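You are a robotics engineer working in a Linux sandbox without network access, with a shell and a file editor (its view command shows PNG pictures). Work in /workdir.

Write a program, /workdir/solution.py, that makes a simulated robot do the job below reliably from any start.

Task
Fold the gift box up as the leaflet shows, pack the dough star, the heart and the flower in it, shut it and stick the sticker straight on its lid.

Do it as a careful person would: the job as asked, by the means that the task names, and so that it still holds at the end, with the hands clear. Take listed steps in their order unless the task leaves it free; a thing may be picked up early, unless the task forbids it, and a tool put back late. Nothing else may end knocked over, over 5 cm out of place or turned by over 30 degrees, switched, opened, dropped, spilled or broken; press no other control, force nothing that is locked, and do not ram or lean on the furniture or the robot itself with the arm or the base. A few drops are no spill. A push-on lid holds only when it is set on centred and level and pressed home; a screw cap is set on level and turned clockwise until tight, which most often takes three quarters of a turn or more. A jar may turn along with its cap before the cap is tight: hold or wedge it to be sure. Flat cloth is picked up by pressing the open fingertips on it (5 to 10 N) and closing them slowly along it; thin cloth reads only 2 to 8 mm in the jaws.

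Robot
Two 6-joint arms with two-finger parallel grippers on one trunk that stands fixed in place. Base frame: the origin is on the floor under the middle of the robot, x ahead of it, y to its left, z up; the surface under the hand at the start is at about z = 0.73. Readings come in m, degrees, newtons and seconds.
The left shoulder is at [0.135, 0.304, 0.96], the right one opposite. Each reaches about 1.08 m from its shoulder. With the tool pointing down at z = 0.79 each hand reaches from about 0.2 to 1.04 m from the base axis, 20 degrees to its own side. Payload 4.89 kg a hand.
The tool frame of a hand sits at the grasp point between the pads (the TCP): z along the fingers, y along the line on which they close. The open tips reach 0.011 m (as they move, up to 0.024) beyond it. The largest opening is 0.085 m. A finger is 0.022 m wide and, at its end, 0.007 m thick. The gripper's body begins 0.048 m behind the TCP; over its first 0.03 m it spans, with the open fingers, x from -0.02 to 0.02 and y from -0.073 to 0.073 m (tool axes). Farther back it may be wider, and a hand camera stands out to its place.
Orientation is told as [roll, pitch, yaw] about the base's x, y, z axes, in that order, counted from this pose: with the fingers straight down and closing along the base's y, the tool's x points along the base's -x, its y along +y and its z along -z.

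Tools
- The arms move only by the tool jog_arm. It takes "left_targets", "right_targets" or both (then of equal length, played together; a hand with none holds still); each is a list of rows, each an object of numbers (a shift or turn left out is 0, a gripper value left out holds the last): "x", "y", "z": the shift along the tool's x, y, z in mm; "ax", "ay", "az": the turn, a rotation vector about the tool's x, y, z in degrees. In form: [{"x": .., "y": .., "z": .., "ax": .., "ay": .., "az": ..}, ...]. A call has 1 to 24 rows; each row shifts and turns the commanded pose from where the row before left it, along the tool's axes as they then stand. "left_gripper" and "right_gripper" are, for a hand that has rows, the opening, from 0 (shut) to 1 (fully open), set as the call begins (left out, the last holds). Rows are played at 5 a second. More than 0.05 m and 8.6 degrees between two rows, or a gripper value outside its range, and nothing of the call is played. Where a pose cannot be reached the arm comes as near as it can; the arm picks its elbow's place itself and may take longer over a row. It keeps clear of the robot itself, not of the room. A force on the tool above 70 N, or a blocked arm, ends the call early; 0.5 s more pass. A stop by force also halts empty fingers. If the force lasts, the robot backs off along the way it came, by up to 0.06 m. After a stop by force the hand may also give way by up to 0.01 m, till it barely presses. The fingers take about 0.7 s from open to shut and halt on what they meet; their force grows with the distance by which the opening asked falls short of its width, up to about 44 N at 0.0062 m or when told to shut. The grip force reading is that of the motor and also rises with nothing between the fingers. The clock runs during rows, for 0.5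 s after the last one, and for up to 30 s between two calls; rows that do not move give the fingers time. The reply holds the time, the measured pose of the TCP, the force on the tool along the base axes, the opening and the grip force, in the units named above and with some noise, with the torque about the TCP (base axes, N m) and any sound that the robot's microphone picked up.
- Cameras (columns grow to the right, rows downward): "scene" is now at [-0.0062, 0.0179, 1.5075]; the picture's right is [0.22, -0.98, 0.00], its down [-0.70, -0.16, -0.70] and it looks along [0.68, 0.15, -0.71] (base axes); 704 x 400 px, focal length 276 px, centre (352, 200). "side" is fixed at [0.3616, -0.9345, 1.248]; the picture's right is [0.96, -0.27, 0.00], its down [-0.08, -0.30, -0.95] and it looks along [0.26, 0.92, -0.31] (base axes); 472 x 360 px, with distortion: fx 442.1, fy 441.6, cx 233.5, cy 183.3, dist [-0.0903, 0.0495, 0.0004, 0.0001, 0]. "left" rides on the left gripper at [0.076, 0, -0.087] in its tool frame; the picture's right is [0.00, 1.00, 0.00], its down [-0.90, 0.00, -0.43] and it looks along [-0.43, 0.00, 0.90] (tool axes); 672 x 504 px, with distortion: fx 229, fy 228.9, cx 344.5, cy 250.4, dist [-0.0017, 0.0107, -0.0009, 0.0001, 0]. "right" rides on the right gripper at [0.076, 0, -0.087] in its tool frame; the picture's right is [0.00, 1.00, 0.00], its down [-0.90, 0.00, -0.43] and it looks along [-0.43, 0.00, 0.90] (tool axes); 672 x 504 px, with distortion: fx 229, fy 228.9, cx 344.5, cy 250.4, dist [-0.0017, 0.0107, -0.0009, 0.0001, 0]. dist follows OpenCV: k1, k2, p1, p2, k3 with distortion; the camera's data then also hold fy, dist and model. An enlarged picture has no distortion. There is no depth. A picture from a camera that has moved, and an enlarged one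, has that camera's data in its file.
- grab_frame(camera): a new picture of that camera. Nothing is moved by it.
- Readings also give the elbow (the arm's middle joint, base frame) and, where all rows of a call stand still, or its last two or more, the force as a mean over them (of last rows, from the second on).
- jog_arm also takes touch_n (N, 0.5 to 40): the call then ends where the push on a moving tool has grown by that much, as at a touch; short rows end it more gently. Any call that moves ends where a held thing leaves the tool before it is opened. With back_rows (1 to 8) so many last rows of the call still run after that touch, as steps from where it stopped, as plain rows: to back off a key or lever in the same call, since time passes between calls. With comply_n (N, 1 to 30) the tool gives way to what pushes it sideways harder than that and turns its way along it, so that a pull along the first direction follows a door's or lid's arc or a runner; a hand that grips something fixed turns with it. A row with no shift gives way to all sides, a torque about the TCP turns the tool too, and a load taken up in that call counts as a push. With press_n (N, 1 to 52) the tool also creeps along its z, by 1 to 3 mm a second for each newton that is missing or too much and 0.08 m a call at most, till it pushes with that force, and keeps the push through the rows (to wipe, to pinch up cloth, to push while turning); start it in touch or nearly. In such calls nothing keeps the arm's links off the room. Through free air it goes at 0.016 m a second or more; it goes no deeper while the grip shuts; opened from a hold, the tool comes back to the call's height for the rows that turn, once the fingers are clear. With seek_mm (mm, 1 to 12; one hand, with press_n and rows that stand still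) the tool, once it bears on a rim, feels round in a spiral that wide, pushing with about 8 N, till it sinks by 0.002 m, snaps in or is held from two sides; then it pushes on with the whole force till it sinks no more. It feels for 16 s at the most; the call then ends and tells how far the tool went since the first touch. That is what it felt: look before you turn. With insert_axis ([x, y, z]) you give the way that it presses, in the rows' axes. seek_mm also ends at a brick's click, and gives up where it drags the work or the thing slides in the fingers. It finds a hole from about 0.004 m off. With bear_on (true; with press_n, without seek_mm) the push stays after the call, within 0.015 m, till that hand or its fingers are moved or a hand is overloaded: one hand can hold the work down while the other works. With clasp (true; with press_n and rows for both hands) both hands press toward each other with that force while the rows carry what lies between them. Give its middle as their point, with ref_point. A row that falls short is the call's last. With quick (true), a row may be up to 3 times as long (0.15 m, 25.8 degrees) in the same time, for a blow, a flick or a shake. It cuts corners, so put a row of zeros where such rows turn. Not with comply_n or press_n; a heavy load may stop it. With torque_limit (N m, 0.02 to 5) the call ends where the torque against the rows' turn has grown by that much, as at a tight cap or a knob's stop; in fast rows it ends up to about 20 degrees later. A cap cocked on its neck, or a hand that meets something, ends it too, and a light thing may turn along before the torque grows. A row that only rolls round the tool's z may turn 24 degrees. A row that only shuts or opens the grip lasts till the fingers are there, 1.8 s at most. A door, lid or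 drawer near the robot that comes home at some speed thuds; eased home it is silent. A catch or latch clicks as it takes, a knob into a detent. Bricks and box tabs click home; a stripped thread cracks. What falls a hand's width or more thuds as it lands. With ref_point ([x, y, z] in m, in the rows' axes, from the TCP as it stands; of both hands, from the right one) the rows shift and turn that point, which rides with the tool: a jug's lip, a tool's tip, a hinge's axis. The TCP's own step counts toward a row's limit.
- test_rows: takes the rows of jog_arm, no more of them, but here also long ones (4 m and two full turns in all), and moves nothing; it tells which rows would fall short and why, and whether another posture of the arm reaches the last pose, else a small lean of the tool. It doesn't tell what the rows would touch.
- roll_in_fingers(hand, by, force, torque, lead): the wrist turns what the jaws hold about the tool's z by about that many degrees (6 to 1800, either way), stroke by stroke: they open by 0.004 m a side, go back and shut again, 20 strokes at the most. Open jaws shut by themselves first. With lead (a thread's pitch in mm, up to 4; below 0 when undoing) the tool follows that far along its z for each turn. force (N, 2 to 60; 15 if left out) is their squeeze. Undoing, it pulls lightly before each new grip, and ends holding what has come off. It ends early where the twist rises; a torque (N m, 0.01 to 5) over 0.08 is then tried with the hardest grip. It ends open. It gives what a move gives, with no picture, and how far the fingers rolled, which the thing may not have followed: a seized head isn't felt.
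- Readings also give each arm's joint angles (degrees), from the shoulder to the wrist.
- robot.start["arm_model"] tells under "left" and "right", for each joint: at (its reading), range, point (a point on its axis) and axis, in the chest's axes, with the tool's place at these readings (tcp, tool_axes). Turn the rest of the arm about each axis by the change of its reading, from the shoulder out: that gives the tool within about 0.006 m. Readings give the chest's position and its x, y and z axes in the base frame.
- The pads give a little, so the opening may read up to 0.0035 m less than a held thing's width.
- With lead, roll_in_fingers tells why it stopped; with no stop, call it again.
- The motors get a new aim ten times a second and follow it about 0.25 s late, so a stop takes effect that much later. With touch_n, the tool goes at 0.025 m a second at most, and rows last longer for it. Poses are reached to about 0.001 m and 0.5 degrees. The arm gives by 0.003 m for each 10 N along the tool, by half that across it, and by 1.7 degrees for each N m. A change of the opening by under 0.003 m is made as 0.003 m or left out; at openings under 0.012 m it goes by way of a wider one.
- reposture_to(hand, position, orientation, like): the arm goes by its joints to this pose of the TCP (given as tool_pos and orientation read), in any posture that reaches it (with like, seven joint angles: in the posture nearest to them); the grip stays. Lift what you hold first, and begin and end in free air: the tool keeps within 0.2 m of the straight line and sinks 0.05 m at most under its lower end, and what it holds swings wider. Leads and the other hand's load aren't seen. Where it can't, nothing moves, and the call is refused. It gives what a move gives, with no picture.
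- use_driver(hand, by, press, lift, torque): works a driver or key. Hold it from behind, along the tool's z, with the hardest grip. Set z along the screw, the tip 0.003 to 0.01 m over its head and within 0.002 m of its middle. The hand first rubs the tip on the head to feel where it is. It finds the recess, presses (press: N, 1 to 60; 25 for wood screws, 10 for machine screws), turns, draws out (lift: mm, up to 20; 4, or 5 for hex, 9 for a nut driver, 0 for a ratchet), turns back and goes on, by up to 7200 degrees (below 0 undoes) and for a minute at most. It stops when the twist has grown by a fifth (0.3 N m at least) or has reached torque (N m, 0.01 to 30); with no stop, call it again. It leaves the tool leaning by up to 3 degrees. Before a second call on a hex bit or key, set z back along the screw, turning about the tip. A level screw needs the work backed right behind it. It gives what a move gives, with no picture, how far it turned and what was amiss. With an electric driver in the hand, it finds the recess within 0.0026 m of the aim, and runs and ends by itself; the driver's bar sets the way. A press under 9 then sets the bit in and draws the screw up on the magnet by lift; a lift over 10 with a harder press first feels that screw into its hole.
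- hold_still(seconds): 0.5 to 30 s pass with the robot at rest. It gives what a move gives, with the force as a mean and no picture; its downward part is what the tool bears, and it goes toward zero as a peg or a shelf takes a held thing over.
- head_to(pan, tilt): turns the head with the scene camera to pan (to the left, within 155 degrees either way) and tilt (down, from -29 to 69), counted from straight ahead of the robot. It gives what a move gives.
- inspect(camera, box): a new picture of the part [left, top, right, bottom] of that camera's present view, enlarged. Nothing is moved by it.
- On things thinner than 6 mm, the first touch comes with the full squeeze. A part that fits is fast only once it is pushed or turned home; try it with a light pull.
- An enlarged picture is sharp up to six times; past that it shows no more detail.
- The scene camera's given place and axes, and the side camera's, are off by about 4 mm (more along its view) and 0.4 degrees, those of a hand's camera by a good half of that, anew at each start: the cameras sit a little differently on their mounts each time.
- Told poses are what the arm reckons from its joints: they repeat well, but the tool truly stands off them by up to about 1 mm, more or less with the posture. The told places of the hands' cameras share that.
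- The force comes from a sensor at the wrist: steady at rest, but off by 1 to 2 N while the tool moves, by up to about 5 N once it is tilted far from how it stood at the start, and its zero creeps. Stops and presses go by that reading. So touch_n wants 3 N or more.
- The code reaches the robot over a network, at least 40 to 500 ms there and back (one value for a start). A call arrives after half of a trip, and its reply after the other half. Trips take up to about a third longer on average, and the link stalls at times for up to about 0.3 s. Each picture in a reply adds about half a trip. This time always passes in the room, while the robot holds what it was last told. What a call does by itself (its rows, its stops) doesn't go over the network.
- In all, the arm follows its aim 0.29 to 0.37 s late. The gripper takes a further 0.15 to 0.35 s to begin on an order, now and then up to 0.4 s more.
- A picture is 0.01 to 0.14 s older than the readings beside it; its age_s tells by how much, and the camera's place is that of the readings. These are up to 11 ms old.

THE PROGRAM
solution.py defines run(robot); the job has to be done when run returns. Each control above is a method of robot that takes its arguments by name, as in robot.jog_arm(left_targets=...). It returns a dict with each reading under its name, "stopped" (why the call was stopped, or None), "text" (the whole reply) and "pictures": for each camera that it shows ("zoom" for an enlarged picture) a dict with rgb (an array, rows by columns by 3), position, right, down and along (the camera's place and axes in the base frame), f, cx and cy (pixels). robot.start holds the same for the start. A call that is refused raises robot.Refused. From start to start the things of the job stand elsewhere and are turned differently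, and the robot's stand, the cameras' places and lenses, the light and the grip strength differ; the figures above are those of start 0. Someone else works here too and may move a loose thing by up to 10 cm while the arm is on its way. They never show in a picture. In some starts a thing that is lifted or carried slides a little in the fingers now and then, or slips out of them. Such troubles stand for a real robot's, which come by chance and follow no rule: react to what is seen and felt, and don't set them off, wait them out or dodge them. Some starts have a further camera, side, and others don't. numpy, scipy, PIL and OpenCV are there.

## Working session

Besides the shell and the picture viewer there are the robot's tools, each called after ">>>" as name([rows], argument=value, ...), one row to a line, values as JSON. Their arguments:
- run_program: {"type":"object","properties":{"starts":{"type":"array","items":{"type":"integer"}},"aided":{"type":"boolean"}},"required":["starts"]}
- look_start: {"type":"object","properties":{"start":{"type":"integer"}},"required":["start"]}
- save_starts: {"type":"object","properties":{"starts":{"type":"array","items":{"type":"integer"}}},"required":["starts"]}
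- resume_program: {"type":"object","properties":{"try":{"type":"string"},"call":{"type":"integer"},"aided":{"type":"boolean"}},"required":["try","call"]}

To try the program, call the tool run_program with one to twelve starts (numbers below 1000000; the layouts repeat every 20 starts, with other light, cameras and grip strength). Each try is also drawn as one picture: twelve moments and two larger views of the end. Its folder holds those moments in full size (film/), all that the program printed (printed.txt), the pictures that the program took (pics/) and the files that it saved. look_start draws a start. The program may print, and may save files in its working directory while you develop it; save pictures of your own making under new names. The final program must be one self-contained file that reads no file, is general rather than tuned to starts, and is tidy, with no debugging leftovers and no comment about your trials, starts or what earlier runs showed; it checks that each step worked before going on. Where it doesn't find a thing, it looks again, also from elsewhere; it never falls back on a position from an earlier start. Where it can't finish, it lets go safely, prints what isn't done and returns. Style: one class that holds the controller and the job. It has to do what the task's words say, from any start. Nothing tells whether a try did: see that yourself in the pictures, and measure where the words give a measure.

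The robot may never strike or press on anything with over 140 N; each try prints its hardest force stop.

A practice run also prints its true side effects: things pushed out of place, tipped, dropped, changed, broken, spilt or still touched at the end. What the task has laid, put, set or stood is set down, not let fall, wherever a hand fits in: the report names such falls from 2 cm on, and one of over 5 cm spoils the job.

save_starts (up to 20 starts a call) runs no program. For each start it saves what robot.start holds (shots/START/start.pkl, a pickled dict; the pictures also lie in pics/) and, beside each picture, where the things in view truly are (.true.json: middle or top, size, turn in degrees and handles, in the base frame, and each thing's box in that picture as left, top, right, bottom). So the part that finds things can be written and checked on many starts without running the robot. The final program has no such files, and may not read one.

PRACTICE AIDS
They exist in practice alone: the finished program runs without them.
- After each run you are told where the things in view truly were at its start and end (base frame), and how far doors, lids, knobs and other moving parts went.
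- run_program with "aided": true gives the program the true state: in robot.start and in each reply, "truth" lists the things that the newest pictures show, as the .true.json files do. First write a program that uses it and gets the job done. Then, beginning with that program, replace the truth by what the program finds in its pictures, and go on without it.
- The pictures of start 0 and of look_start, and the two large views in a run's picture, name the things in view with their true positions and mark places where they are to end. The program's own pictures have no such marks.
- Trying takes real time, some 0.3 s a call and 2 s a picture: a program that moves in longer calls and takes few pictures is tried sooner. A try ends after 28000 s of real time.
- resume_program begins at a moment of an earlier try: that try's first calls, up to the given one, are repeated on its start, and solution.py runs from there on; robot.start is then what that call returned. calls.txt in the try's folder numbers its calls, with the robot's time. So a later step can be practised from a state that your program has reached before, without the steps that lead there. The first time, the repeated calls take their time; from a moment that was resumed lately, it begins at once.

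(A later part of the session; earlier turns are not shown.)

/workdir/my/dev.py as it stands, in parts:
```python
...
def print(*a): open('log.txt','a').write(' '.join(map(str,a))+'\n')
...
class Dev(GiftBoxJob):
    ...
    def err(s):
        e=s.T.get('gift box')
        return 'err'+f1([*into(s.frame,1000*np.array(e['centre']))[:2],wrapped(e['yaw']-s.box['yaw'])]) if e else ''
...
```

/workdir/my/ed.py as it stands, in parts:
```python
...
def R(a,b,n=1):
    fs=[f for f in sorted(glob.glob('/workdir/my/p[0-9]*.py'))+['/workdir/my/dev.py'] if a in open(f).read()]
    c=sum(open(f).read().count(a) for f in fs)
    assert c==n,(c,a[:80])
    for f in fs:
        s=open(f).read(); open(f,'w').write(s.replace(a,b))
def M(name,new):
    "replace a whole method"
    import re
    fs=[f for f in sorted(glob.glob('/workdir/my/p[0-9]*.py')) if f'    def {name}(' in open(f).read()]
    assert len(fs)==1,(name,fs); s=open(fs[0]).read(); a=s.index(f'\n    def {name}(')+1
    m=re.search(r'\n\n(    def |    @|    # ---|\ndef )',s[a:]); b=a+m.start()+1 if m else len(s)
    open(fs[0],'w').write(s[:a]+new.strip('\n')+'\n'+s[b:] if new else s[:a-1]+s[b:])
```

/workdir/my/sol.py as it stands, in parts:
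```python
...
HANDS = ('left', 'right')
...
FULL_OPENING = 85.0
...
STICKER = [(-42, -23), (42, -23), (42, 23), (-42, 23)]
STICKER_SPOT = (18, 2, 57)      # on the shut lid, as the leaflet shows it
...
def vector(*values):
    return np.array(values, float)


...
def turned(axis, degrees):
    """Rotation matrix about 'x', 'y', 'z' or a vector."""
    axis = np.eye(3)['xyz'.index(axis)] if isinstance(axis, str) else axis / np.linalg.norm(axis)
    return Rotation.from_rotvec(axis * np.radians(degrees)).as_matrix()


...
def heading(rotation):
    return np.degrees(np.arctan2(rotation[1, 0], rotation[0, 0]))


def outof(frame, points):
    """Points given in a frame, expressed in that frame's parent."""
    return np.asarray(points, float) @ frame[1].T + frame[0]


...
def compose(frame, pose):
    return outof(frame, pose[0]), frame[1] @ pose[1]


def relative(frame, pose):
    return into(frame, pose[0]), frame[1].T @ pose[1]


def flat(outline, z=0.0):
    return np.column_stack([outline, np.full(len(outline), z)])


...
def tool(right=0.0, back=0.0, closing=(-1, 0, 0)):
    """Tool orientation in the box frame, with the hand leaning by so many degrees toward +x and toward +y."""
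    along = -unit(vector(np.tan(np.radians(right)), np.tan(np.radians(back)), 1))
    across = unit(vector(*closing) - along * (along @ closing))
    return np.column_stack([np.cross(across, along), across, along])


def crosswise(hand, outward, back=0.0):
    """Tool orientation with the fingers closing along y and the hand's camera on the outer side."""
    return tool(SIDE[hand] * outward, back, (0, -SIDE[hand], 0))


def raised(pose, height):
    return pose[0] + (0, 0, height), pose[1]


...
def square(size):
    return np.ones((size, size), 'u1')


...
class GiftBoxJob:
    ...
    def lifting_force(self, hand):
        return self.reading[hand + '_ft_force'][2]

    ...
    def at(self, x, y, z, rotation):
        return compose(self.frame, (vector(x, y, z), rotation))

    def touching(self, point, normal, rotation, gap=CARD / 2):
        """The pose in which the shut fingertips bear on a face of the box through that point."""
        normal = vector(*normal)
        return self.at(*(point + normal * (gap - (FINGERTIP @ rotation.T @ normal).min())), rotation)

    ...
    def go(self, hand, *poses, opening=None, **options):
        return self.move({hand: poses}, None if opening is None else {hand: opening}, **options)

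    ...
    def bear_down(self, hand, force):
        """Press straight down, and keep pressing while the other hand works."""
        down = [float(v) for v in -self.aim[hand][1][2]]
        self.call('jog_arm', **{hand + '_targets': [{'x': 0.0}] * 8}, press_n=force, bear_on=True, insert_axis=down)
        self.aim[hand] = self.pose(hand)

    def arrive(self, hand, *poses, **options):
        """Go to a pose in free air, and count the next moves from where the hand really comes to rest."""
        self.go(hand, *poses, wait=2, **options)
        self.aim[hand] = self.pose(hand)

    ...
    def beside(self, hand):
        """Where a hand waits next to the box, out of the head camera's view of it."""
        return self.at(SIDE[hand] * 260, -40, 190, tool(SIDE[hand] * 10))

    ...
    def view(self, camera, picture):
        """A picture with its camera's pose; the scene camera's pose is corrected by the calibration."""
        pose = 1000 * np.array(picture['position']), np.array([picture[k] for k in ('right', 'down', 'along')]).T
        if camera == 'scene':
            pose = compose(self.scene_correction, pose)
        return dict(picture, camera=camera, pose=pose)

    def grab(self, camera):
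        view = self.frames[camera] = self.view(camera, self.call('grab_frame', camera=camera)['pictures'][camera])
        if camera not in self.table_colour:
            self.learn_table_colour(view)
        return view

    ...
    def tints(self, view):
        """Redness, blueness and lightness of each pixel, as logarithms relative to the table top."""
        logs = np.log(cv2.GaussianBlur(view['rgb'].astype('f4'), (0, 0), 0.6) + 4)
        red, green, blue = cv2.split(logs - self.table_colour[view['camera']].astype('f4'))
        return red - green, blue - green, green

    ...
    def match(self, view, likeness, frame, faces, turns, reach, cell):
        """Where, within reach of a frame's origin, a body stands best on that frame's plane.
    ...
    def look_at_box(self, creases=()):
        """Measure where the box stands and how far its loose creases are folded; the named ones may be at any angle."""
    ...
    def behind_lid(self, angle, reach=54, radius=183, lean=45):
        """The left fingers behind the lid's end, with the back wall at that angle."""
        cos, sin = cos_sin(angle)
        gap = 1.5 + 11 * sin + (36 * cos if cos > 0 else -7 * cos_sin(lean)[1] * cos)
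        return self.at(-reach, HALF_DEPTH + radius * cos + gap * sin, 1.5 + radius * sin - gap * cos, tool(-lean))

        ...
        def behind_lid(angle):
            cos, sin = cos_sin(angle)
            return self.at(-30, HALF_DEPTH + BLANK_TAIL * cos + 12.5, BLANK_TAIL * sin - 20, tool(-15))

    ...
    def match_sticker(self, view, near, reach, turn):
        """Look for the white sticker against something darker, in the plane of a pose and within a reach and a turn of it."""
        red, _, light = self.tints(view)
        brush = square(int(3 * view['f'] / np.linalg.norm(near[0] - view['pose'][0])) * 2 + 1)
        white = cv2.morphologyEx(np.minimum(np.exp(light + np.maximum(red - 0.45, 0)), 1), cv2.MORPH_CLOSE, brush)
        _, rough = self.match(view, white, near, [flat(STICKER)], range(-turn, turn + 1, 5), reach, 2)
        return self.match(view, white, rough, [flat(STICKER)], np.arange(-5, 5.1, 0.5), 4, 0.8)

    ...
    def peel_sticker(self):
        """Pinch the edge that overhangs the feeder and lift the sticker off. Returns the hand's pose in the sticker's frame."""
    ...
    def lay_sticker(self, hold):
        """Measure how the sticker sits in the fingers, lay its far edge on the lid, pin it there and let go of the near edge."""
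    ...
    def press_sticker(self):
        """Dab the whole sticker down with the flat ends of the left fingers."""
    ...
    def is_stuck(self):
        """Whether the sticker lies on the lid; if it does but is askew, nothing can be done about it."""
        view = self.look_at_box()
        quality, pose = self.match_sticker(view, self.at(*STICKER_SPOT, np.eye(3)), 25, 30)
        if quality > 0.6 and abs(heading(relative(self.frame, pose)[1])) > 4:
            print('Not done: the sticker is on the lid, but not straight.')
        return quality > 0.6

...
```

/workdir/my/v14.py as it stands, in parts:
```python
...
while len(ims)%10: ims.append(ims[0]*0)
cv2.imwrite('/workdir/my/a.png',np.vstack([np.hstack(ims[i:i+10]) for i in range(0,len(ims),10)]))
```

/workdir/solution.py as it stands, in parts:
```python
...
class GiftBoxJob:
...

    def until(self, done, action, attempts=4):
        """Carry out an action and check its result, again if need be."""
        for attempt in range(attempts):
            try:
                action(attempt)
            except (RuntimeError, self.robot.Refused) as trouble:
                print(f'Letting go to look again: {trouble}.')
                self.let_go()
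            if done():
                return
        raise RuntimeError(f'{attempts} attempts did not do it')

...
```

```bash
cd /workdir; python3 - <<'E'
s=open('solution.py').read()
s=s.replace("def until(self, done, action, attempts=4)","def until(self, done, action, attempts=1)")
open('solution.py','w').write(s)
E
```

```text
(no output)
```

>>> resume_program(try="058_start17", call=261, aided=true)

```text
start 17: the program ran to its end; ended at 664 s after 43 calls; force stops 0; side effects: none; picture: runs/059_start17/film.png
truly, at the start (base frame, m): gift box middle [0.585, 0.07, 0.731], turned -99.0 degrees; dough star middle [0.654, 0.348, 0.739], turned 0.0 degrees; gift box inside top [0.589, 0.07, 0.733], turned -99.0 degrees; heart middle [0.786, 0.366, 0.739], turned -122.0 degrees; flower middle [0.787, 0.215, 0.739], turned -129.0 degrees; sticker middle [0.6, -0.253, 0.805], turned -117.0 degrees; sticker feeder middle [0.653, -0.28, 0.767], turned -117.0 degrees; dough bead middle [0.66, 0.485, 0.748], turned 90.0 degrees; gift box right inner wall middle [0.556, -0.105, 0.731], turned to 0.0 degrees (shut 90.0, open 0.0); gift box right back ear middle [0.648, -0.052, 0.731], turned to 0.0 degrees (shut 90.0, open 0.0); gift box right wall top middle [0.561, -0.075, 0.731], turned to 0.0 degrees (shut 90.0, open 0.0); leg piece middle [0.579, 0.499, 0.735], turned 25.0 degrees; gift box right lid wing middle [0.734, -0.053, 0.731], turned to 0.0 degrees (shut 90.0, open 0.0); gift box right outer wall middle [0.566, -0.044, 0.731], turned to -0.0 degrees (shut 90.0, open 0.0); tail knob middle [0.76, 0.485, 0.747], turned -90.0 degrees; dough bead middle [0.58, 0.6, 0.748], turned 90.0 degrees
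truly, at the end (base frame, m): gift box middle [0.545, 0.063, 0.731], turned -94.0 degrees; dough star middle [0.576, 0.112, 0.742], turned -6.0 degrees; gift box inside top [0.549, 0.063, 0.733], turned -94.0 degrees; heart middle [0.523, 0.071, 0.742], turned -92.0 degrees; flower middle [0.565, 0.042, 0.742], turned 175.0 degrees; sticker middle [0.543, 0.047, 0.786], turned -95.0 degrees; gift box right wall top middle [0.538, -0.022, 0.787], turned to 81.4 degrees (shut 90.0, open 0.0); gift box left wall top middle [0.551, 0.148, 0.787], turned to 84.8 degrees (shut 90.0, open 0.0); gift box right outer wall middle [0.538, -0.025, 0.759], turned to 89.6 degrees (shut 90.0, open 0.0); gift box right front ear middle [0.506, -0.019, 0.758], turned to 89.5 degrees (shut 90.0, open 0.0); gift box left outer wall middle [0.551, 0.152, 0.759], turned to 89.5 degrees (shut 90.0, open 0.0); gift box left front ear middle [0.519, 0.151, 0.758], turned to 89.5 degrees (shut 90.0, open 0.0); gift box right inner wall middle [0.539, -0.018, 0.761], turned to 97.7 degrees (shut 90.0, open 0.0); sticker feeder middle [0.653, -0.28, 0.767], turned -117.0 degrees; gift box right lid wing middle [0.539, -0.014, 0.764], turned to 88.9 degrees (shut 90.0, open 0.0); gift box left inner wall middle [0.551, 0.144, 0.76], turned to 94.4 degrees (shut 90.0, open 0.0)
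truly, parts that move: gift box right inner wall turns from 90 (shut) to 0 (open) degrees: 0 at the start, 0 to 110.8 on the way, 97.7 at the end; gift box right back ear turns from 90 (shut) to 0 (open) degrees: 0 at the start, -27.8 to 162.7 on the way, 89.5 at the end; gift box right wall top turns from 90 (shut) to 0 (open) degrees: 0 at the start, -0.1 to 99.1 on the way, 81.4 at the end; gift box right lid wing turns from 90 (shut) to 0 (open) degrees: 0 at the start, 0 to 159.8 on the way, 88.9 at the end; gift box right outer wall turns from 90 (shut) to 0 (open) degrees: -0 at the start, -0.2 to 90.5 on the way, 89.6 at the end; gift box left inner wall turns from 90 (shut) to 0 (open) degrees: 0 at the start, 0 to 110.4 on the way, 94.4 at the end; gift box left wall top turns from 90 (shut) to 0 (open) degrees: 0 at the start, -0.2 to 99.1 on the way, 84.8 at the end; gift box left outer wall turns from 90 (shut) to 0 (open) degrees: -0 at the start, -0 to 90.5 on the way, 89.5 at the end
```

```bash
cd /workdir; cut -c1-200 runs/059_start17/log.txt; cat > my/zz.py <<'E'
import sys,glob,cv2,numpy as np,os
d=sorted(glob.glob('/workdir/runs/*'))[-1] if len(sys.argv)<2 or sys.argv[1]=='l' else glob.glob(f'/workdir/runs/{sys.argv[1]}*')[0]
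cols=int(sys.argv[2]) if len(sys.argv)>2 else 4; W=1280//cols
ims=[]
for f in sorted(glob.glob(d+'/z*.png')):
    im=cv2.imread(f); k=min(W/im.shape[1],W*.8/im.shape[0]); im=cv2.resize(im,None,fx=k,fy=k,interpolation=cv2.INTER_AREA)
    o=np.zeros((int(W*.8)+1,W+1,3),'u1'); o[:im.shape[0],:im.shape[1]]=im; cv2.putText(o,os.path.basename(f)[1:-4],(3,14),0,0.5,(0,255,255),1); ims.append(o)
while len(ims)%cols: ims.append(ims[0]*0)
cv2.imwrite('/workdir/my/a.png',np.vstack([np.hstack(ims[i:i+cols]) for i in range(0,len(ims),cols)]))
E
python3 my/zz.py
```

```text
[20] stick the sticker on #261 t=583 
   #262 stand_aside:288 L(-508.1,-104.5,299.6) F(0.3,0.9,0.1) o0.0 R(647.9,-13.2,298.8) F(1.3,-0.1,1.0) o0.0 
       sticker(312.2,80.6,75.0)y-22t0 [0.805, 0.806]
  scene sticker q0.82 (314.1,80.4,75.0)y-22.5 rel(-46.3,-8.8) true sticker(312.2,80.6,75.0)y-22t0 [0.805, 0.806]
   #265 stand_aside:288 L(-508.8,-104.3,300.0) F(0.0,0.8,-0.3) o0.0 R(647.7,-13.2,300.0) F(1.0,0.1,1.0) o0.0 
       sticker(312.2,80.6,75.0)y-22t0 [0.805, 0.806]
  test every row is in reach
   #267 peel_sticker:1236 R(310.0,72.8,165.6) F(1.2,-0.1,0.6) o60.1 
       sticker(312.2,80.6,75.0)y-22t0 [0.805, 0.806]
  right sticker q0.72 (313.6,79.3,75.0)y-22.5 rel(-0.0,-1.2) true sticker(312.2,80.6,75.0)y-22t0 [0.805, 0.806]
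   #269 peel_sticker:1240 R(295.3,33.1,75.0) F(0.6,-0.3,0.9) o36.0 
       sticker(312.2,80.6,75.0)y-22t0 [0.805, 0.806]
   #270 peel_sticker:1241 R(309.8,71.1,75.3) F(0.5,0.0,-0.4) o36.0 
       sticker(312.2,80.6,75.0)y-22t0 [0.805, 0.806]
   #271 peel_sticker:1242 R(309.8,71.1,75.3) F(-0.3,0.4,-1.2) o0.4 
       sticker(313.1,81.6,75.0)y-22t24 [0.796, 0.815]
   #272 peel_sticker:1243 R(306.0,61.2,135.3) F(0.7,-0.0,-0.6) o0.4 
       sticker(308.0,70.2,127.0)y-22t42 [0.841, 0.873]
   #273 peel_sticker:1244 R(306.1,60.6,165.5) F(0.6,0.3,-0.9) o0.4 
       sticker(308.1,69.2,157.0)y-22t42 [0.872, 0.903]
  look q0.74 mv(-0.1,-0.1,-0.0) err(1.6,0.9,0.5)  | 
   #275 lay_sticker:1260 L(-75.8,26.8,199.5) F(-0.4,0.5,0.2) o85.0 R(17.9,-1.3,97.3) F(1.1,-0.9,-0.3) o0.4 
       sticker(16.1,7.0,89.0)y-0t43 [0.803, 0.835]
  left sticker q0.57 (16.8,9.9,87.9)y-0.0 rel(-1.2,3.2) true sticker(16.0,8.0,89.0)y-0t43 [0.803, 0.835]
   #278 lay_sticker:1267 L(-61.7,13.5,122.1) F(-0.7,0.8,0.8) o0.0 
       sticker(16.0,8.0,89.0)y-0t42 [0.803, 0.835]
   #280 lay_sticker:1268 R(18.9,-10.7,66.6) F(0.5,-0.5,0.0) o0.4 
       sticker(17.6,1.1,65.0)y-0t14 [0.787, 0.804]
   #282 lay_sticker:1269 L(18.2,13.6,67.7) F(-0.9,0.9,0.7) o0.0 
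       sticker(18.6,1.2,66.0)y-0t14 [0.787, 0.804]
   #284 lay_sticker:1270 L(18.1,13.6,60.5) F(-1.0,-1.1,5.4) o0.0 
       sticker(17.6,1.1,66.0)y-0t18 [0.787, 0.804]
   #286 lay_sticker:1271 R(19.3,-10.6,70.0) F(-0.1,-0.0,-0.4) o7.9 
       sticker(17.7,0.1,65.0)y-0t14 [0.787, 0.803]
   #288 lay_sticker:1272 R(19.4,-40.8,68.9) F(0.5,-0.9,0.0) o7.9 
       sticker(17.7,0.1,60.0)y-0t5 [0.787, 0.793]
   #290 lay_sticker:1273 R(260.3,-39.7,189.5) F(-0.2,-0.7,1.3) o7.9 
       sticker(17.7,0.1,57.0)y-0t2 [0.786, 0.788]
   #292 lay_sticker:1274 L(17.7,13.6,86.1) F(-1.0,0.6,0.4) o0.0 
       sticker(17.7,0.1,57.0)y-0t2 [0.786, 0.788]
   #294 press_sticker:1281 L(17.4,1.9,86.9) F(-0.1,1.1,0.0) o0.0 
       sticker(17.7,0.1,57.0)y-0t2 [0.786, 0.788]
   #295 press_sticker:1283 L(8.3,13.5,70.4) F(-0.2,0.8,-0.2) o0.0 
       sticker(17.7,0.1,56.0)y-0t2 [0.785, 0.787]
   #296 press_sticker:1283 L(28.1,13.8,70.7) F(-0.1,0.4,-0.1) o0.0 
       sticker(17.7,0.1,56.0)y-0t2 [0.785, 0.787]
   #297 press_sticker:1283 L(28.2,-11.0,70.9) F(0.1,0.7,-0.4) o0.0 
       sticker(17.7,0.1,56.0)y-0t2 [0.785, 0.787]
   #298 press_sticker:1283 L(8.2,-11.1,71.1) F(0.4,0.4,-0.1) o0.0 
       sticker(17.7,0.1,56.0)y-0t2 [0.785, 0.787]
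   #299 press_sticker:1283 L(-12.9,-11.2,71.1) F(-0.3,0.7,0.2) o0.0 
       sticker(17.7,0.1,56.0)y-0t2 [0.785, 0.787]
   #300 press_sticker:1283 L(-12.8,13.6,71.8) F(-0.0,0.5,-0.1) o0.0 
       sticker(17.7,0.1,56.0)y-0t2 [0.785, 0.787]
   #301 press_sticker:1283 L(49.0,13.3,71.9) F(0.0,0.7,-0.1) o0.0 
       sticker(17.7,0.1,56.0)y-0t2 [0.785, 0.787]
   #302 press_sticker:1283 L(48.9,-11.1,71.8) F(0.2,0.4,-0.1) o0.0 
       sticker(17.7,0.1,56.0)y-0t2 [0.785, 0.787]
   #303 press_sticker:1284 L(-259.7,-41.3,190.7) F(-0.2,0.7,0.3) o0.0 
       sticker(17.7,0.1,56.0)y-0t2 [0.785, 0.787]
  look q0.78 mv(0.9,0.0,0.1) err(0.6,0.8,0.5)  | 
  scene sticker q0.67 (16.8,-0.4,57.0)y-0.0 rel(-1.2,-2.4) true sticker(16.7,0.1,56.0)y-1t2 [0.785, 0.787]
end #304 t=664 err(0.6,0.8,0.5)
```

View /workdir/my/a.png

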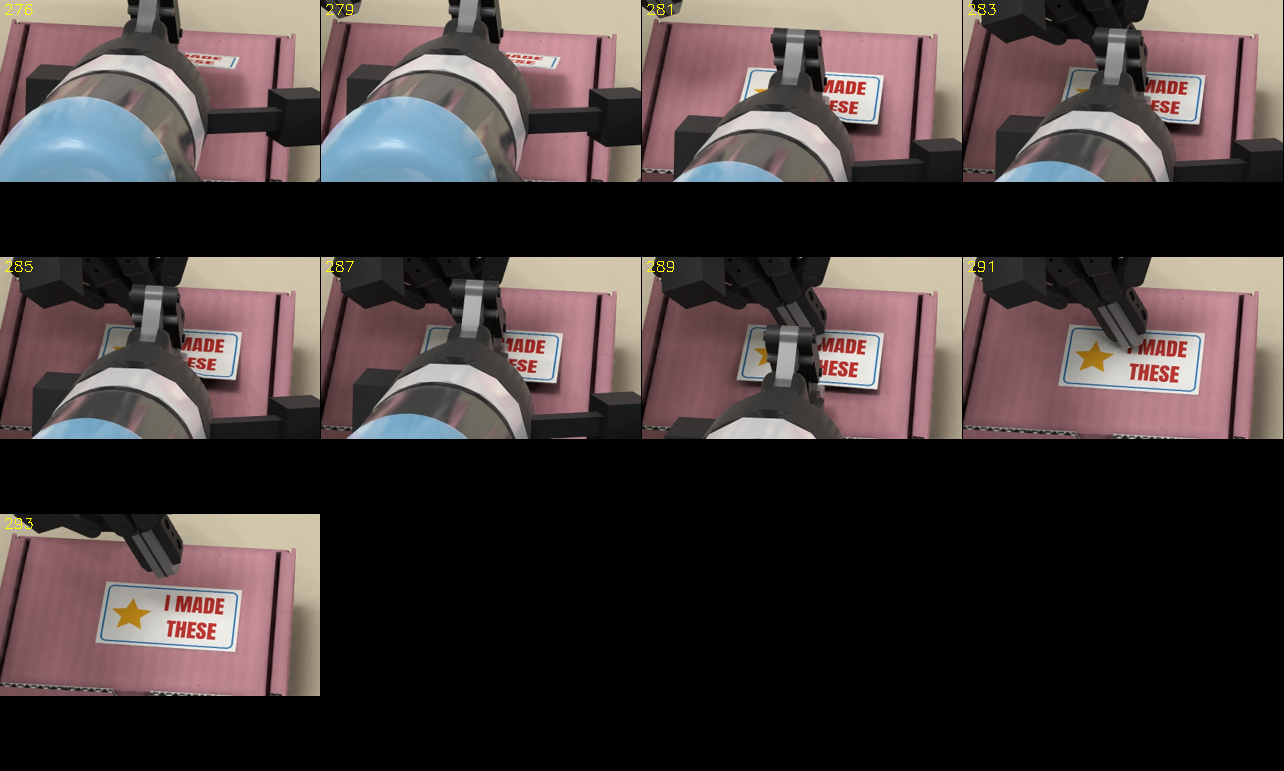

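```bash
cd /workdir; python3 - <<'E'
import sys; sys.path.insert(0,'my')
from ed import *
M('match_sticker','''    def match_sticker(self, view, near, reach, turn):
        """Look for the sticker's white paper and bright print, in the plane of a pose and within a reach and a turn of it."""
        red, blue, light = self.tints(view)
        paper = np.clip(np.min([(blue - red - 0.03) / 0.06, (0.15 - red) / 0.1, (light + 0.5) / 0.2], axis=0), 0, 1)
        ink = np.clip((red - blue - 0.3) / 0.15, 0, 1) * (light + red > -0.5)
        brush = square(int(3.5 * view['f'] / np.linalg.norm(near[0] - view['pose'][0])) * 2 + 1)
        likeness = cv2.morphologyEx(np.maximum(paper, ink), cv2.MORPH_CLOSE, brush)
        _, rough = self.match(view, likeness, near, [flat(STICKER)], range(-turn, turn + 1, 5), reach, 2)
        return self.match(view, likeness, rough, [flat(STICKER)], np.arange(-5, 5.1, 0.5), 4, 0.8)
''')
R("on_feeder, 0.66)","on_feeder, 0.78)")
R("""        if quality < 0.65:
            raise RuntimeError('the sticker is no longer""","""        if quality < 0.7:
            raise RuntimeError('the sticker is no longer""")
M('lay_sticker','''    def lay_sticker(self, hold):
        """Measure how the sticker sits in the fingers, lay its far edge on the lid, pin it there and let go of the near edge."""
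        def sticker(y, z, x=0):
            slope = turned('x', -40)
            return self.at(*(vector(x, y, z) + STICKER_SPOT + 11 * slope[:, 1]), slope)

        def holding(y, z, x=0):
            return compose(sticker(y, z, x), hold)

        def pin(x, z):
            return self.touching(vector(x, 9, z) + STICKER_SPOT, (0, 0, 1), tool(-25, 10), 0)

        self.look_at_box()
        self.move({'left': [self.at(-95, 25, 200, crosswise('left', 0))], 'right': [holding(-3, 110), holding(-3, 40, -20)]},
                  {'left': FULL_OPENING, 'right': 0}, wait=2)
        self.aim = {hand: self.pose(hand) for hand in HANDS}
        quality, seen = self.match_sticker(self.grab('left'), sticker(-3, 40, -20), 15, 20)
        if quality < 0.55:
            raise RuntimeError('the sticker is not in the fingers')
        hold = relative(seen, self.pose('right'))
        self.arrive('left', pin(-100, 60), opening=0)
        self.go('right', holding(-5, 32), step=10)
        self.go('right', holding(-5, 22), holding(-8, 16), holding(-10.5, 10), holding(-11.5, 7), step=3, wait=1)
        self.go('left', pin(0, 30), pin(0, 6))
        for z in (-4, -7):
            if self.lifting_force('left') < 5:
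                self.go('left', pin(0, z), step=3, wait=2)
        self.go('right', holding(-11.5, 10), opening=8.5, wait=4)
        self.go('right', holding(-42, 10), step=3)
        self.go('right', holding(-60, 50), self.at(200, -70, 200, crosswise('right', 15)), self.beside('right'))
        self.go('left', pin(0, 25), pin(-110, 70))
''')
M('stick','''    def sticker_on_lid(self):
        """The sticker's pose in the box frame; None if it does not lie on the lid."""
        quality, pose = self.match_sticker(self.look_at_box(), self.at(*STICKER_SPOT, np.eye(3)), 25, 30)
        return relative(self.frame, pose) if quality > 0.65 else None

    def stick(self, attempt):
        """Peel the sticker off and lay it on the lid, again if it has clung to the fingers."""
        hold = self.peel_sticker()
        for _ in range(3):
            self.lay_sticker(hold)
            sticker = self.sticker_on_lid()
            if sticker:
                return self.press_sticker(sticker)
        raise RuntimeError('the sticker clings to the fingers')
''')
M('press_sticker','''    def press_sticker(self, sticker):
        """Dab the whole sticker down with the flat ends of the left fingers."""
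        def finger(x, y, z):
            return self.at(*outof(sticker, (x, y, z)), crosswise('left', 0))

        self.arrive('left', finger(0, 0, 30))
        for x, y in ((-10, 12), (10, 12), (10, -12), (-10, -12), (-31, -12), (-31, 12), (31, 12), (31, -12)):
            self.go('left', finger(x, y, 14), finger(x, y, 3), finger(x, y, -4), step=12, wait=2)
            if self.lifting_force('left') < 4:
                self.go('left', finger(x, y, -7), wait=2)
            self.go('left', finger(x, y, 14), step=12)
        self.go('left', finger(-60, -20, 90), self.beside('left'))
''')
M('is_stuck','''    def is_stuck(self):
        """Whether the sticker lies on the lid; if it does but is askew, nothing can be done about it."""
        sticker = self.sticker_on_lid()
        if sticker and abs(heading(sticker[1])) > 4:
            print('Not done: the sticker is on the lid, but not straight.')
        return sticker is not None
''')
E
cat my/ed.py; cat > my/x.py <<'E'

_move=Dev.move
def move(s,paths,openings=None,**k):
    if not s.verbose or len(paths)>1 or 'right' in paths: return _move(s,paths,openings,**k)
    t=''
    for p in paths['left']:
        t+=_move(s,{'left':[p]},openings,**k); print('        ',s.err(),f"tilt{s.T['gift box'].get('tilt',0)} z{s.T['gift box']['centre'][2]}")
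    return t
Dev.move=move
E
my/mk from=58_12:4 v=4 last=5 x
```

```text
import glob
def R(a,b,n=1):
    fs=[f for f in sorted(glob.glob('/workdir/my/p[0-9]*.py'))+['/workdir/my/dev.py'] if a in open(f).read()]
    c=sum(open(f).read().count(a) for f in fs)
    assert c==n,(c,a[:80])
    for f in fs:
        s=open(f).read(); open(f,'w').write(s.replace(a,b))
def M(name,new):
    "replace a whole method"
    import re
    fs=[f for f in sorted(glob.glob('/workdir/my/p[0-9]*.py')) if f'    def {name}(' in open(f).read()]
    assert len(fs)==1,(name,fs); s=open(fs[0]).read(); a=s.index(f'\n    def {name}(')+1
    m=re.search(r'\n\n(    def |    @|    # ---|\ndef )',s[a:]); b=a+m.start()+1 if m else len(s)
    open(fs[0],'w').write(s[:a]+new.strip('\n')+'\n'+s[b:] if new else s[:a-1]+s[b:])
resume 058_start12 call 79
```

>>> resume_program(try="058_start12", call=79, aided=true)

```text
start 12: the program ran to its end; ended at 204 s after 23 calls; force stops 0; side effects: none; picture: runs/060_start12/film.png
truly, at the start (base frame, m): gift box middle [0.632, -0.092, 0.731], turned 54.0 degrees; dough star middle [0.821, 0.26, 0.739], turned 106.0 degrees; gift box inside top [0.628, -0.09, 0.733], turned 54.0 degrees; heart middle [0.667, 0.266, 0.739], turned -159.0 degrees; flower middle [0.598, 0.192, 0.739], turned 103.0 degrees; sticker middle [0.622, -0.387, 0.805], turned -59.0 degrees; sticker feeder middle [0.673, -0.356, 0.767], turned -59.0 degrees; gift box left inner wall middle [0.526, -0.235, 0.731], turned to 0.0 degrees (shut 90.0, open 0.0); gift box left wall top middle [0.544, -0.21, 0.731], turned to 0.0 degrees (shut 90.0, open 0.0); gift box left front ear middle [0.633, -0.229, 0.731], turned to -0.0 degrees (shut 90.0, open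 0.0); gift box left outer wall middle [0.563, -0.185, 0.731], turned to -0.0 degrees (shut 90.0, open 0.0); gift box left back ear middle [0.5, -0.131, 0.731], turned to 0.0 degrees (shut 90.0, open 0.0); dough bead middle [0.66, 0.435, 0.748], turned 90.0 degrees; black round brick middle [0.567, -0.487, 0.742], turned -92.0 degrees; gift box front wall middle [0.699, -0.142, 0.731], turned to 0.0 degrees (shut 90.0, open 0.0); leg piece middle [0.579, 0.449, 0.735], turned 25.0 degrees
truly, at the end (base frame, m): gift box middle [0.545, -0.042, 0.732], turned -89.0 degrees; dough star middle [0.821, 0.26, 0.739], turned 106.0 degrees; gift box inside top [0.549, -0.042, 0.733], turned -89.0 degrees; heart middle [0.667, 0.266, 0.739], turned -159.0 degrees; flower middle [0.598, 0.192, 0.739], turned 103.0 degrees; sticker middle [0.622, -0.387, 0.805], turned -59.0 degrees; gift box left inner wall middle [0.543, 0.136, 0.732], turned to 0.1 degrees (shut 90.0, open 0.0); gift box right inner wall middle [0.547, -0.219, 0.732], turned to -0.0 degrees (shut 90.0, open 0.0); gift box left front ear middle [0.483, 0.067, 0.757], turned to -0.7 degrees (shut 90.0, open 0.0); gift box left wall top middle [0.544, 0.105, 0.732], turned to -0.0 degrees (shut 90.0, open 0.0); sticker feeder middle [0.673, -0.356, 0.767], turned -59.0 degrees; gift box right front ear middle [0.486, -0.152, 0.757], turned to -0.7 degrees (shut 90.0, open 0.0); gift box right wall top middle [0.547, -0.188, 0.732], turned to 1.3 degrees (shut 90.0, open 0.0); gift box left outer wall middle [0.544, 0.074, 0.732], turned to 0.0 degrees (shut 90.0, open 0.0); gift box right outer wall middle [0.547, -0.158, 0.732], turned to -0.0 degrees (shut 90.0, open 0.0); gift box left lid wing middle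 [0.669, 0.057, 0.819], turned to 0.6 degrees (shut 90.0, open 0.0)
truly, parts that move: gift box left inner wall turns from 90 (shut) to 0 (open) degrees: 0 at the start, 0 to 0.1 on the way, 0.1 at the end; gift box left wall top turns from 90 (shut) to 0 (open) degrees: 0 at the start, -0.1 to 0 on the way, -0 at the end; gift box left front ear turns from 90 (shut) to 0 (open) degrees: -0 at the start, -9.3 to 0.3 on the way, -0.7 at the end; gift box left outer wall turns from 90 (shut) to 0 (open) degrees: -0 at the start, -0 to 3.2 on the way, 0 at the end; gift box left back ear turns from 90 (shut) to 0 (open) degrees: 0 at the start, 0 to 0.4 on the way, 0.3 at the end; gift box front wall turns from 90 (shut) to 0 (open) degrees: 0 at the start, 0 to 139.2 on the way, 81 at the end; gift box lid turns from 90 (shut) to 0 (open) degrees: -0 at the start, -0.1 to 9.8 on the way, 0.9 at the end; gift box right lid wing turns from 90 (shut) to 0 (open) degrees: 0 at the start, 0 to 0.4 on the way, 0.4 at the end
```

```bash
cd /workdir; my/l | cut -c1-200
```

```text
== 060_start12
[4] raise the back wall #79 t=171 
   #80 swing_back_wall:827 L(-180.7,242.8,117.4) F(-0.2,1.3,-1.4) o0.0 R(131.3,-15.2,10.0) F(-1.0,1.7,-0.4) o34.0 
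   #81 bear_down:265 R(131.1,-14.9,6.8) F(-1.8,-1.2,24.4) o35.2 
   #82 swing_back_wall:831 L(-151.2,242.6,44.3) F(0.1,1.3,-1.2) o0.0 
         err(-0.6,1.1,0.3) tilt0 z0.732
   #83 swing_back_wall:831 L(-111.1,242.6,19.1) F(-0.5,1.2,-1.2) o0.0 
         err(-0.6,1.1,0.3) tilt0 z0.732
   #84 swing_back_wall:831 L(-56.4,243.6,19.2) F(-2.8,3.1,-0.5) o0.0 
         err(-0.6,1.1,0.3) tilt1 z0.733
   #85 swing_back_wall:831 L(-54.8,234.2,60.3) F(-0.5,1.5,-1.0) o0.0 
         err(0.4,1.1,0.3) tilt2 z0.735
   #86 swing_back_wall:831 L(-54.6,219.7,92.1) F(-0.6,2.0,-1.9) o0.0 lid=3
         err(0.4,1.1,0.3) tilt3 z0.737
   #87 swing_back_wall:831 L(-55.2,199.7,121.5) F(-1.0,2.4,-1.5) o0.0 
         err(0.4,1.1,0.3) tilt4 z0.738
   #88 swing_back_wall:831 L(-55.2,173.2,146.4) F(0.2,2.4,-1.7) o0.0 lid=8 Rrim=3
         err(0.4,1.1,0.3) tilt4 z0.74
   #89 swing_back_wall:831 L(-55.1,141.6,165.7) F(-0.1,2.7,-1.4) o0.0 
         err(0.4,1.1,0.3) tilt4 z0.74
   #90 swing_back_wall:831 L(-54.6,106.3,179.6) F(-0.7,3.0,-1.2) o0.0 
         err(0.4,1.1,0.3) tilt5 z0.74
   #91 swing_back_wall:831 L(-54.1,69.7,185.1) F(-0.4,2.8,-1.8) o0.0 
         err(0.4,1.1,0.3) tilt4 z0.738
   #92 swing_back_wall:831 L(-54.0,38.7,184.5) F(-0.5,2.5,-1.1) o0.0 
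         err(0.4,1.1,0.3) tilt2 z0.735
   #93 swing_back_wall:831 L(-53.8,7.3,178.7) F(0.0,2.9,-1.0) o0.0 
         err(0.4,1.1,0.3) tilt2 z0.735
   #94 swing_back_wall:831 L(-53.5,-22.9,167.2) F(-0.4,2.4,-0.6) o0.0 
         err(0.4,1.1,0.3) tilt0 z0.732
   #95 leave_back_wall:835 L(-15.8,35.7,190.7) F(0.7,0.9,-1.0) o0.0 lid=5
         err(0.4,1.1,0.3) tilt0 z0.732
   #96 leave_back_wall:835 L(-16.4,88.3,189.9) F(0.3,0.2,-0.8) o0.0 
         err(0.4,1.1,0.3) tilt0 z0.732
   #97 leave_back_wall:835 L(-16.2,144.0,172.5) F(0.1,0.5,-0.9) o0.0 
         err(0.4,1.1,0.3) tilt0 z0.732
   #98 leave_back_wall:835 L(-16.6,167.8,238.4) F(-0.3,0.3,-1.0) o0.0 back=52 lid=1
         err(0.4,1.1,0.3) tilt0 z0.732
   #99 leave_back_wall:836 R(131.6,-15.0,27.7) F(-0.9,1.3,-0.4) o34.0 stopped in row 3 (right hand): the held thing left the tool; the commanded pose is now the measured one 
   #100 leave_back_wall:836 R(131.5,-15.3,35.8) F(-1.2,1.2,-0.7) o34.0 
   #101 leave_back_wall:837 L(-260.3,-40.7,189.0) F(-0.1,0.2,-0.9) o0.0 R(259.6,-40.2,190.7) F(-1.1,1.5,-0.6) o34.0 
  look q0.80 mv(0.2,0.9,0.0) err(0.2,0.2,0.3) back 49/52 | 
end #102 t=204 err(0.2,0.2,0.3)
```

```bash
cd /workdir; grep -h "fold_back" runs/0[45]*/log.txt | cut -c1-120 | awk '{print $2,$3,$4}' | tail -30
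```

```text
fold_back:820 L(-5.3,33.1,22.5) F(-0.1,-0.0,5.9)
fold_back:824 L(-14.1,167.5,237.5) F(0.2,-0.4,0.1)
fold_back:826 R(129.9,-15.8,28.0) F(0.5,0.8,0.4)
fold_back:826 R(130.5,-14.9,36.8) F(1.0,0.5,-0.1)
fold_back:827 L(-258.9,-40.3,191.8) F(0.5,1.0,0.8)
fold_back:810 L(-178.5,92.2,283.3) F(0.8,1.0,1.2)
fold_back:814 L(-53.0,-23.6,167.3) F(0.7,1.6,0.4)
fold_back:816 L(-5.7,41.5,33.3) F(-0.3,0.4,1.3)
fold_back:818 L(-5.1,38.0,29.1) F(0.5,1.6,1.6)
fold_back:820 L(-5.4,33.1,22.0) F(-0.5,3.1,6.2)
fold_back:820 L(-5.4,32.7,21.3) F(-0.9,0.7,7.2)
fold_back:820 L(-5.3,32.4,20.8) F(-0.7,0.8,7.1)
fold_back:824 L(-14.0,167.5,237.4) F(0.2,0.0,-0.4)
fold_back:826 R(130.5,-15.3,28.4) F(0.8,0.7,-0.5)
fold_back:826 R(130.3,-13.9,36.8) F(0.9,0.4,-0.8)
fold_back:827 L(-260.4,-39.8,192.5) F(0.6,0.2,0.2)
fold_back:810 L(-178.7,93.0,283.0) F(0.6,0.8,0.6)
fold_back:814 L(-54.3,-23.4,167.4) F(0.8,1.2,0.9)
fold_back:816 L(-6.7,41.9,32.8) F(-0.1,0.2,0.6)
fold_back:818 L(-6.1,37.7,29.1) F(0.6,0.3,2.4)
fold_back:820 L(-6.3,32.4,21.8) F(1.0,3.3,6.5)
fold_back:820 L(-6.4,31.7,20.5) F(-0.1,1.7,6.6)
fold_back:820 L(-6.3,31.5,20.0) F(-0.3,0.2,6.9)
fold_back:820 L(-6.3,31.2,19.6) F(-0.4,-0.0,6.6)
fold_back:824 L(-14.3,167.8,237.5) F(0.5,-0.1,0.1)
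fold_back:826 R(129.7,-15.1,27.8) F(0.8,0.3,-0.1)
fold_back:826 R(128.7,-15.3,37.5) F(1.4,0.7,-0.4)
fold_back:827 L(-260.6,-38.8,192.2) F(0.3,-0.1,0.2)
fold_back:853 L(-10.8,41.9,56.8) F(-24.3,-5.9,60.2)
fold_back:855 L(-10.5,42.6,57.6) F(-0.3,-1.5,6.7)
```

```bash
cd /workdir; python3 - <<'E'
import sys; sys.path.insert(0,'my')
from ed import *
R("def behind_lid(self, angle, reach=54,","def behind_lid(self, angle, reach=62,")
R("(36 * cos if cos > 0","(29 * cos if cos > 0")
R("start = max(17, self.box['back'] - 15)","start = max(14, self.box['back'] - 15)")
R("self.bear_down('right', 24)","self.bear_down('right', 28)")
R("""self.behind_lid(start, 110), self.behind_lid(start),
                *(self.behind_lid(angle) for angle in range(30, 121, 10) if angle > start))""",
"""self.behind_lid(start, 110), self.behind_lid(start), wait=1)
        self.go('left', *(self.behind_lid(angle) for angle in range(20, 121, 10) if angle > start))""")
R("""        for _ in range(7):
            self.go('left', raised(goal""","""        for _ in range(7):
            if self.lifting_force('left') > 25:
                raise RuntimeError('the back wall does not give')
            self.go('left', raised(goal""")
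R("right_back_wall","straighten_back",2)
E
my/mk
```

```text
(no output)
```

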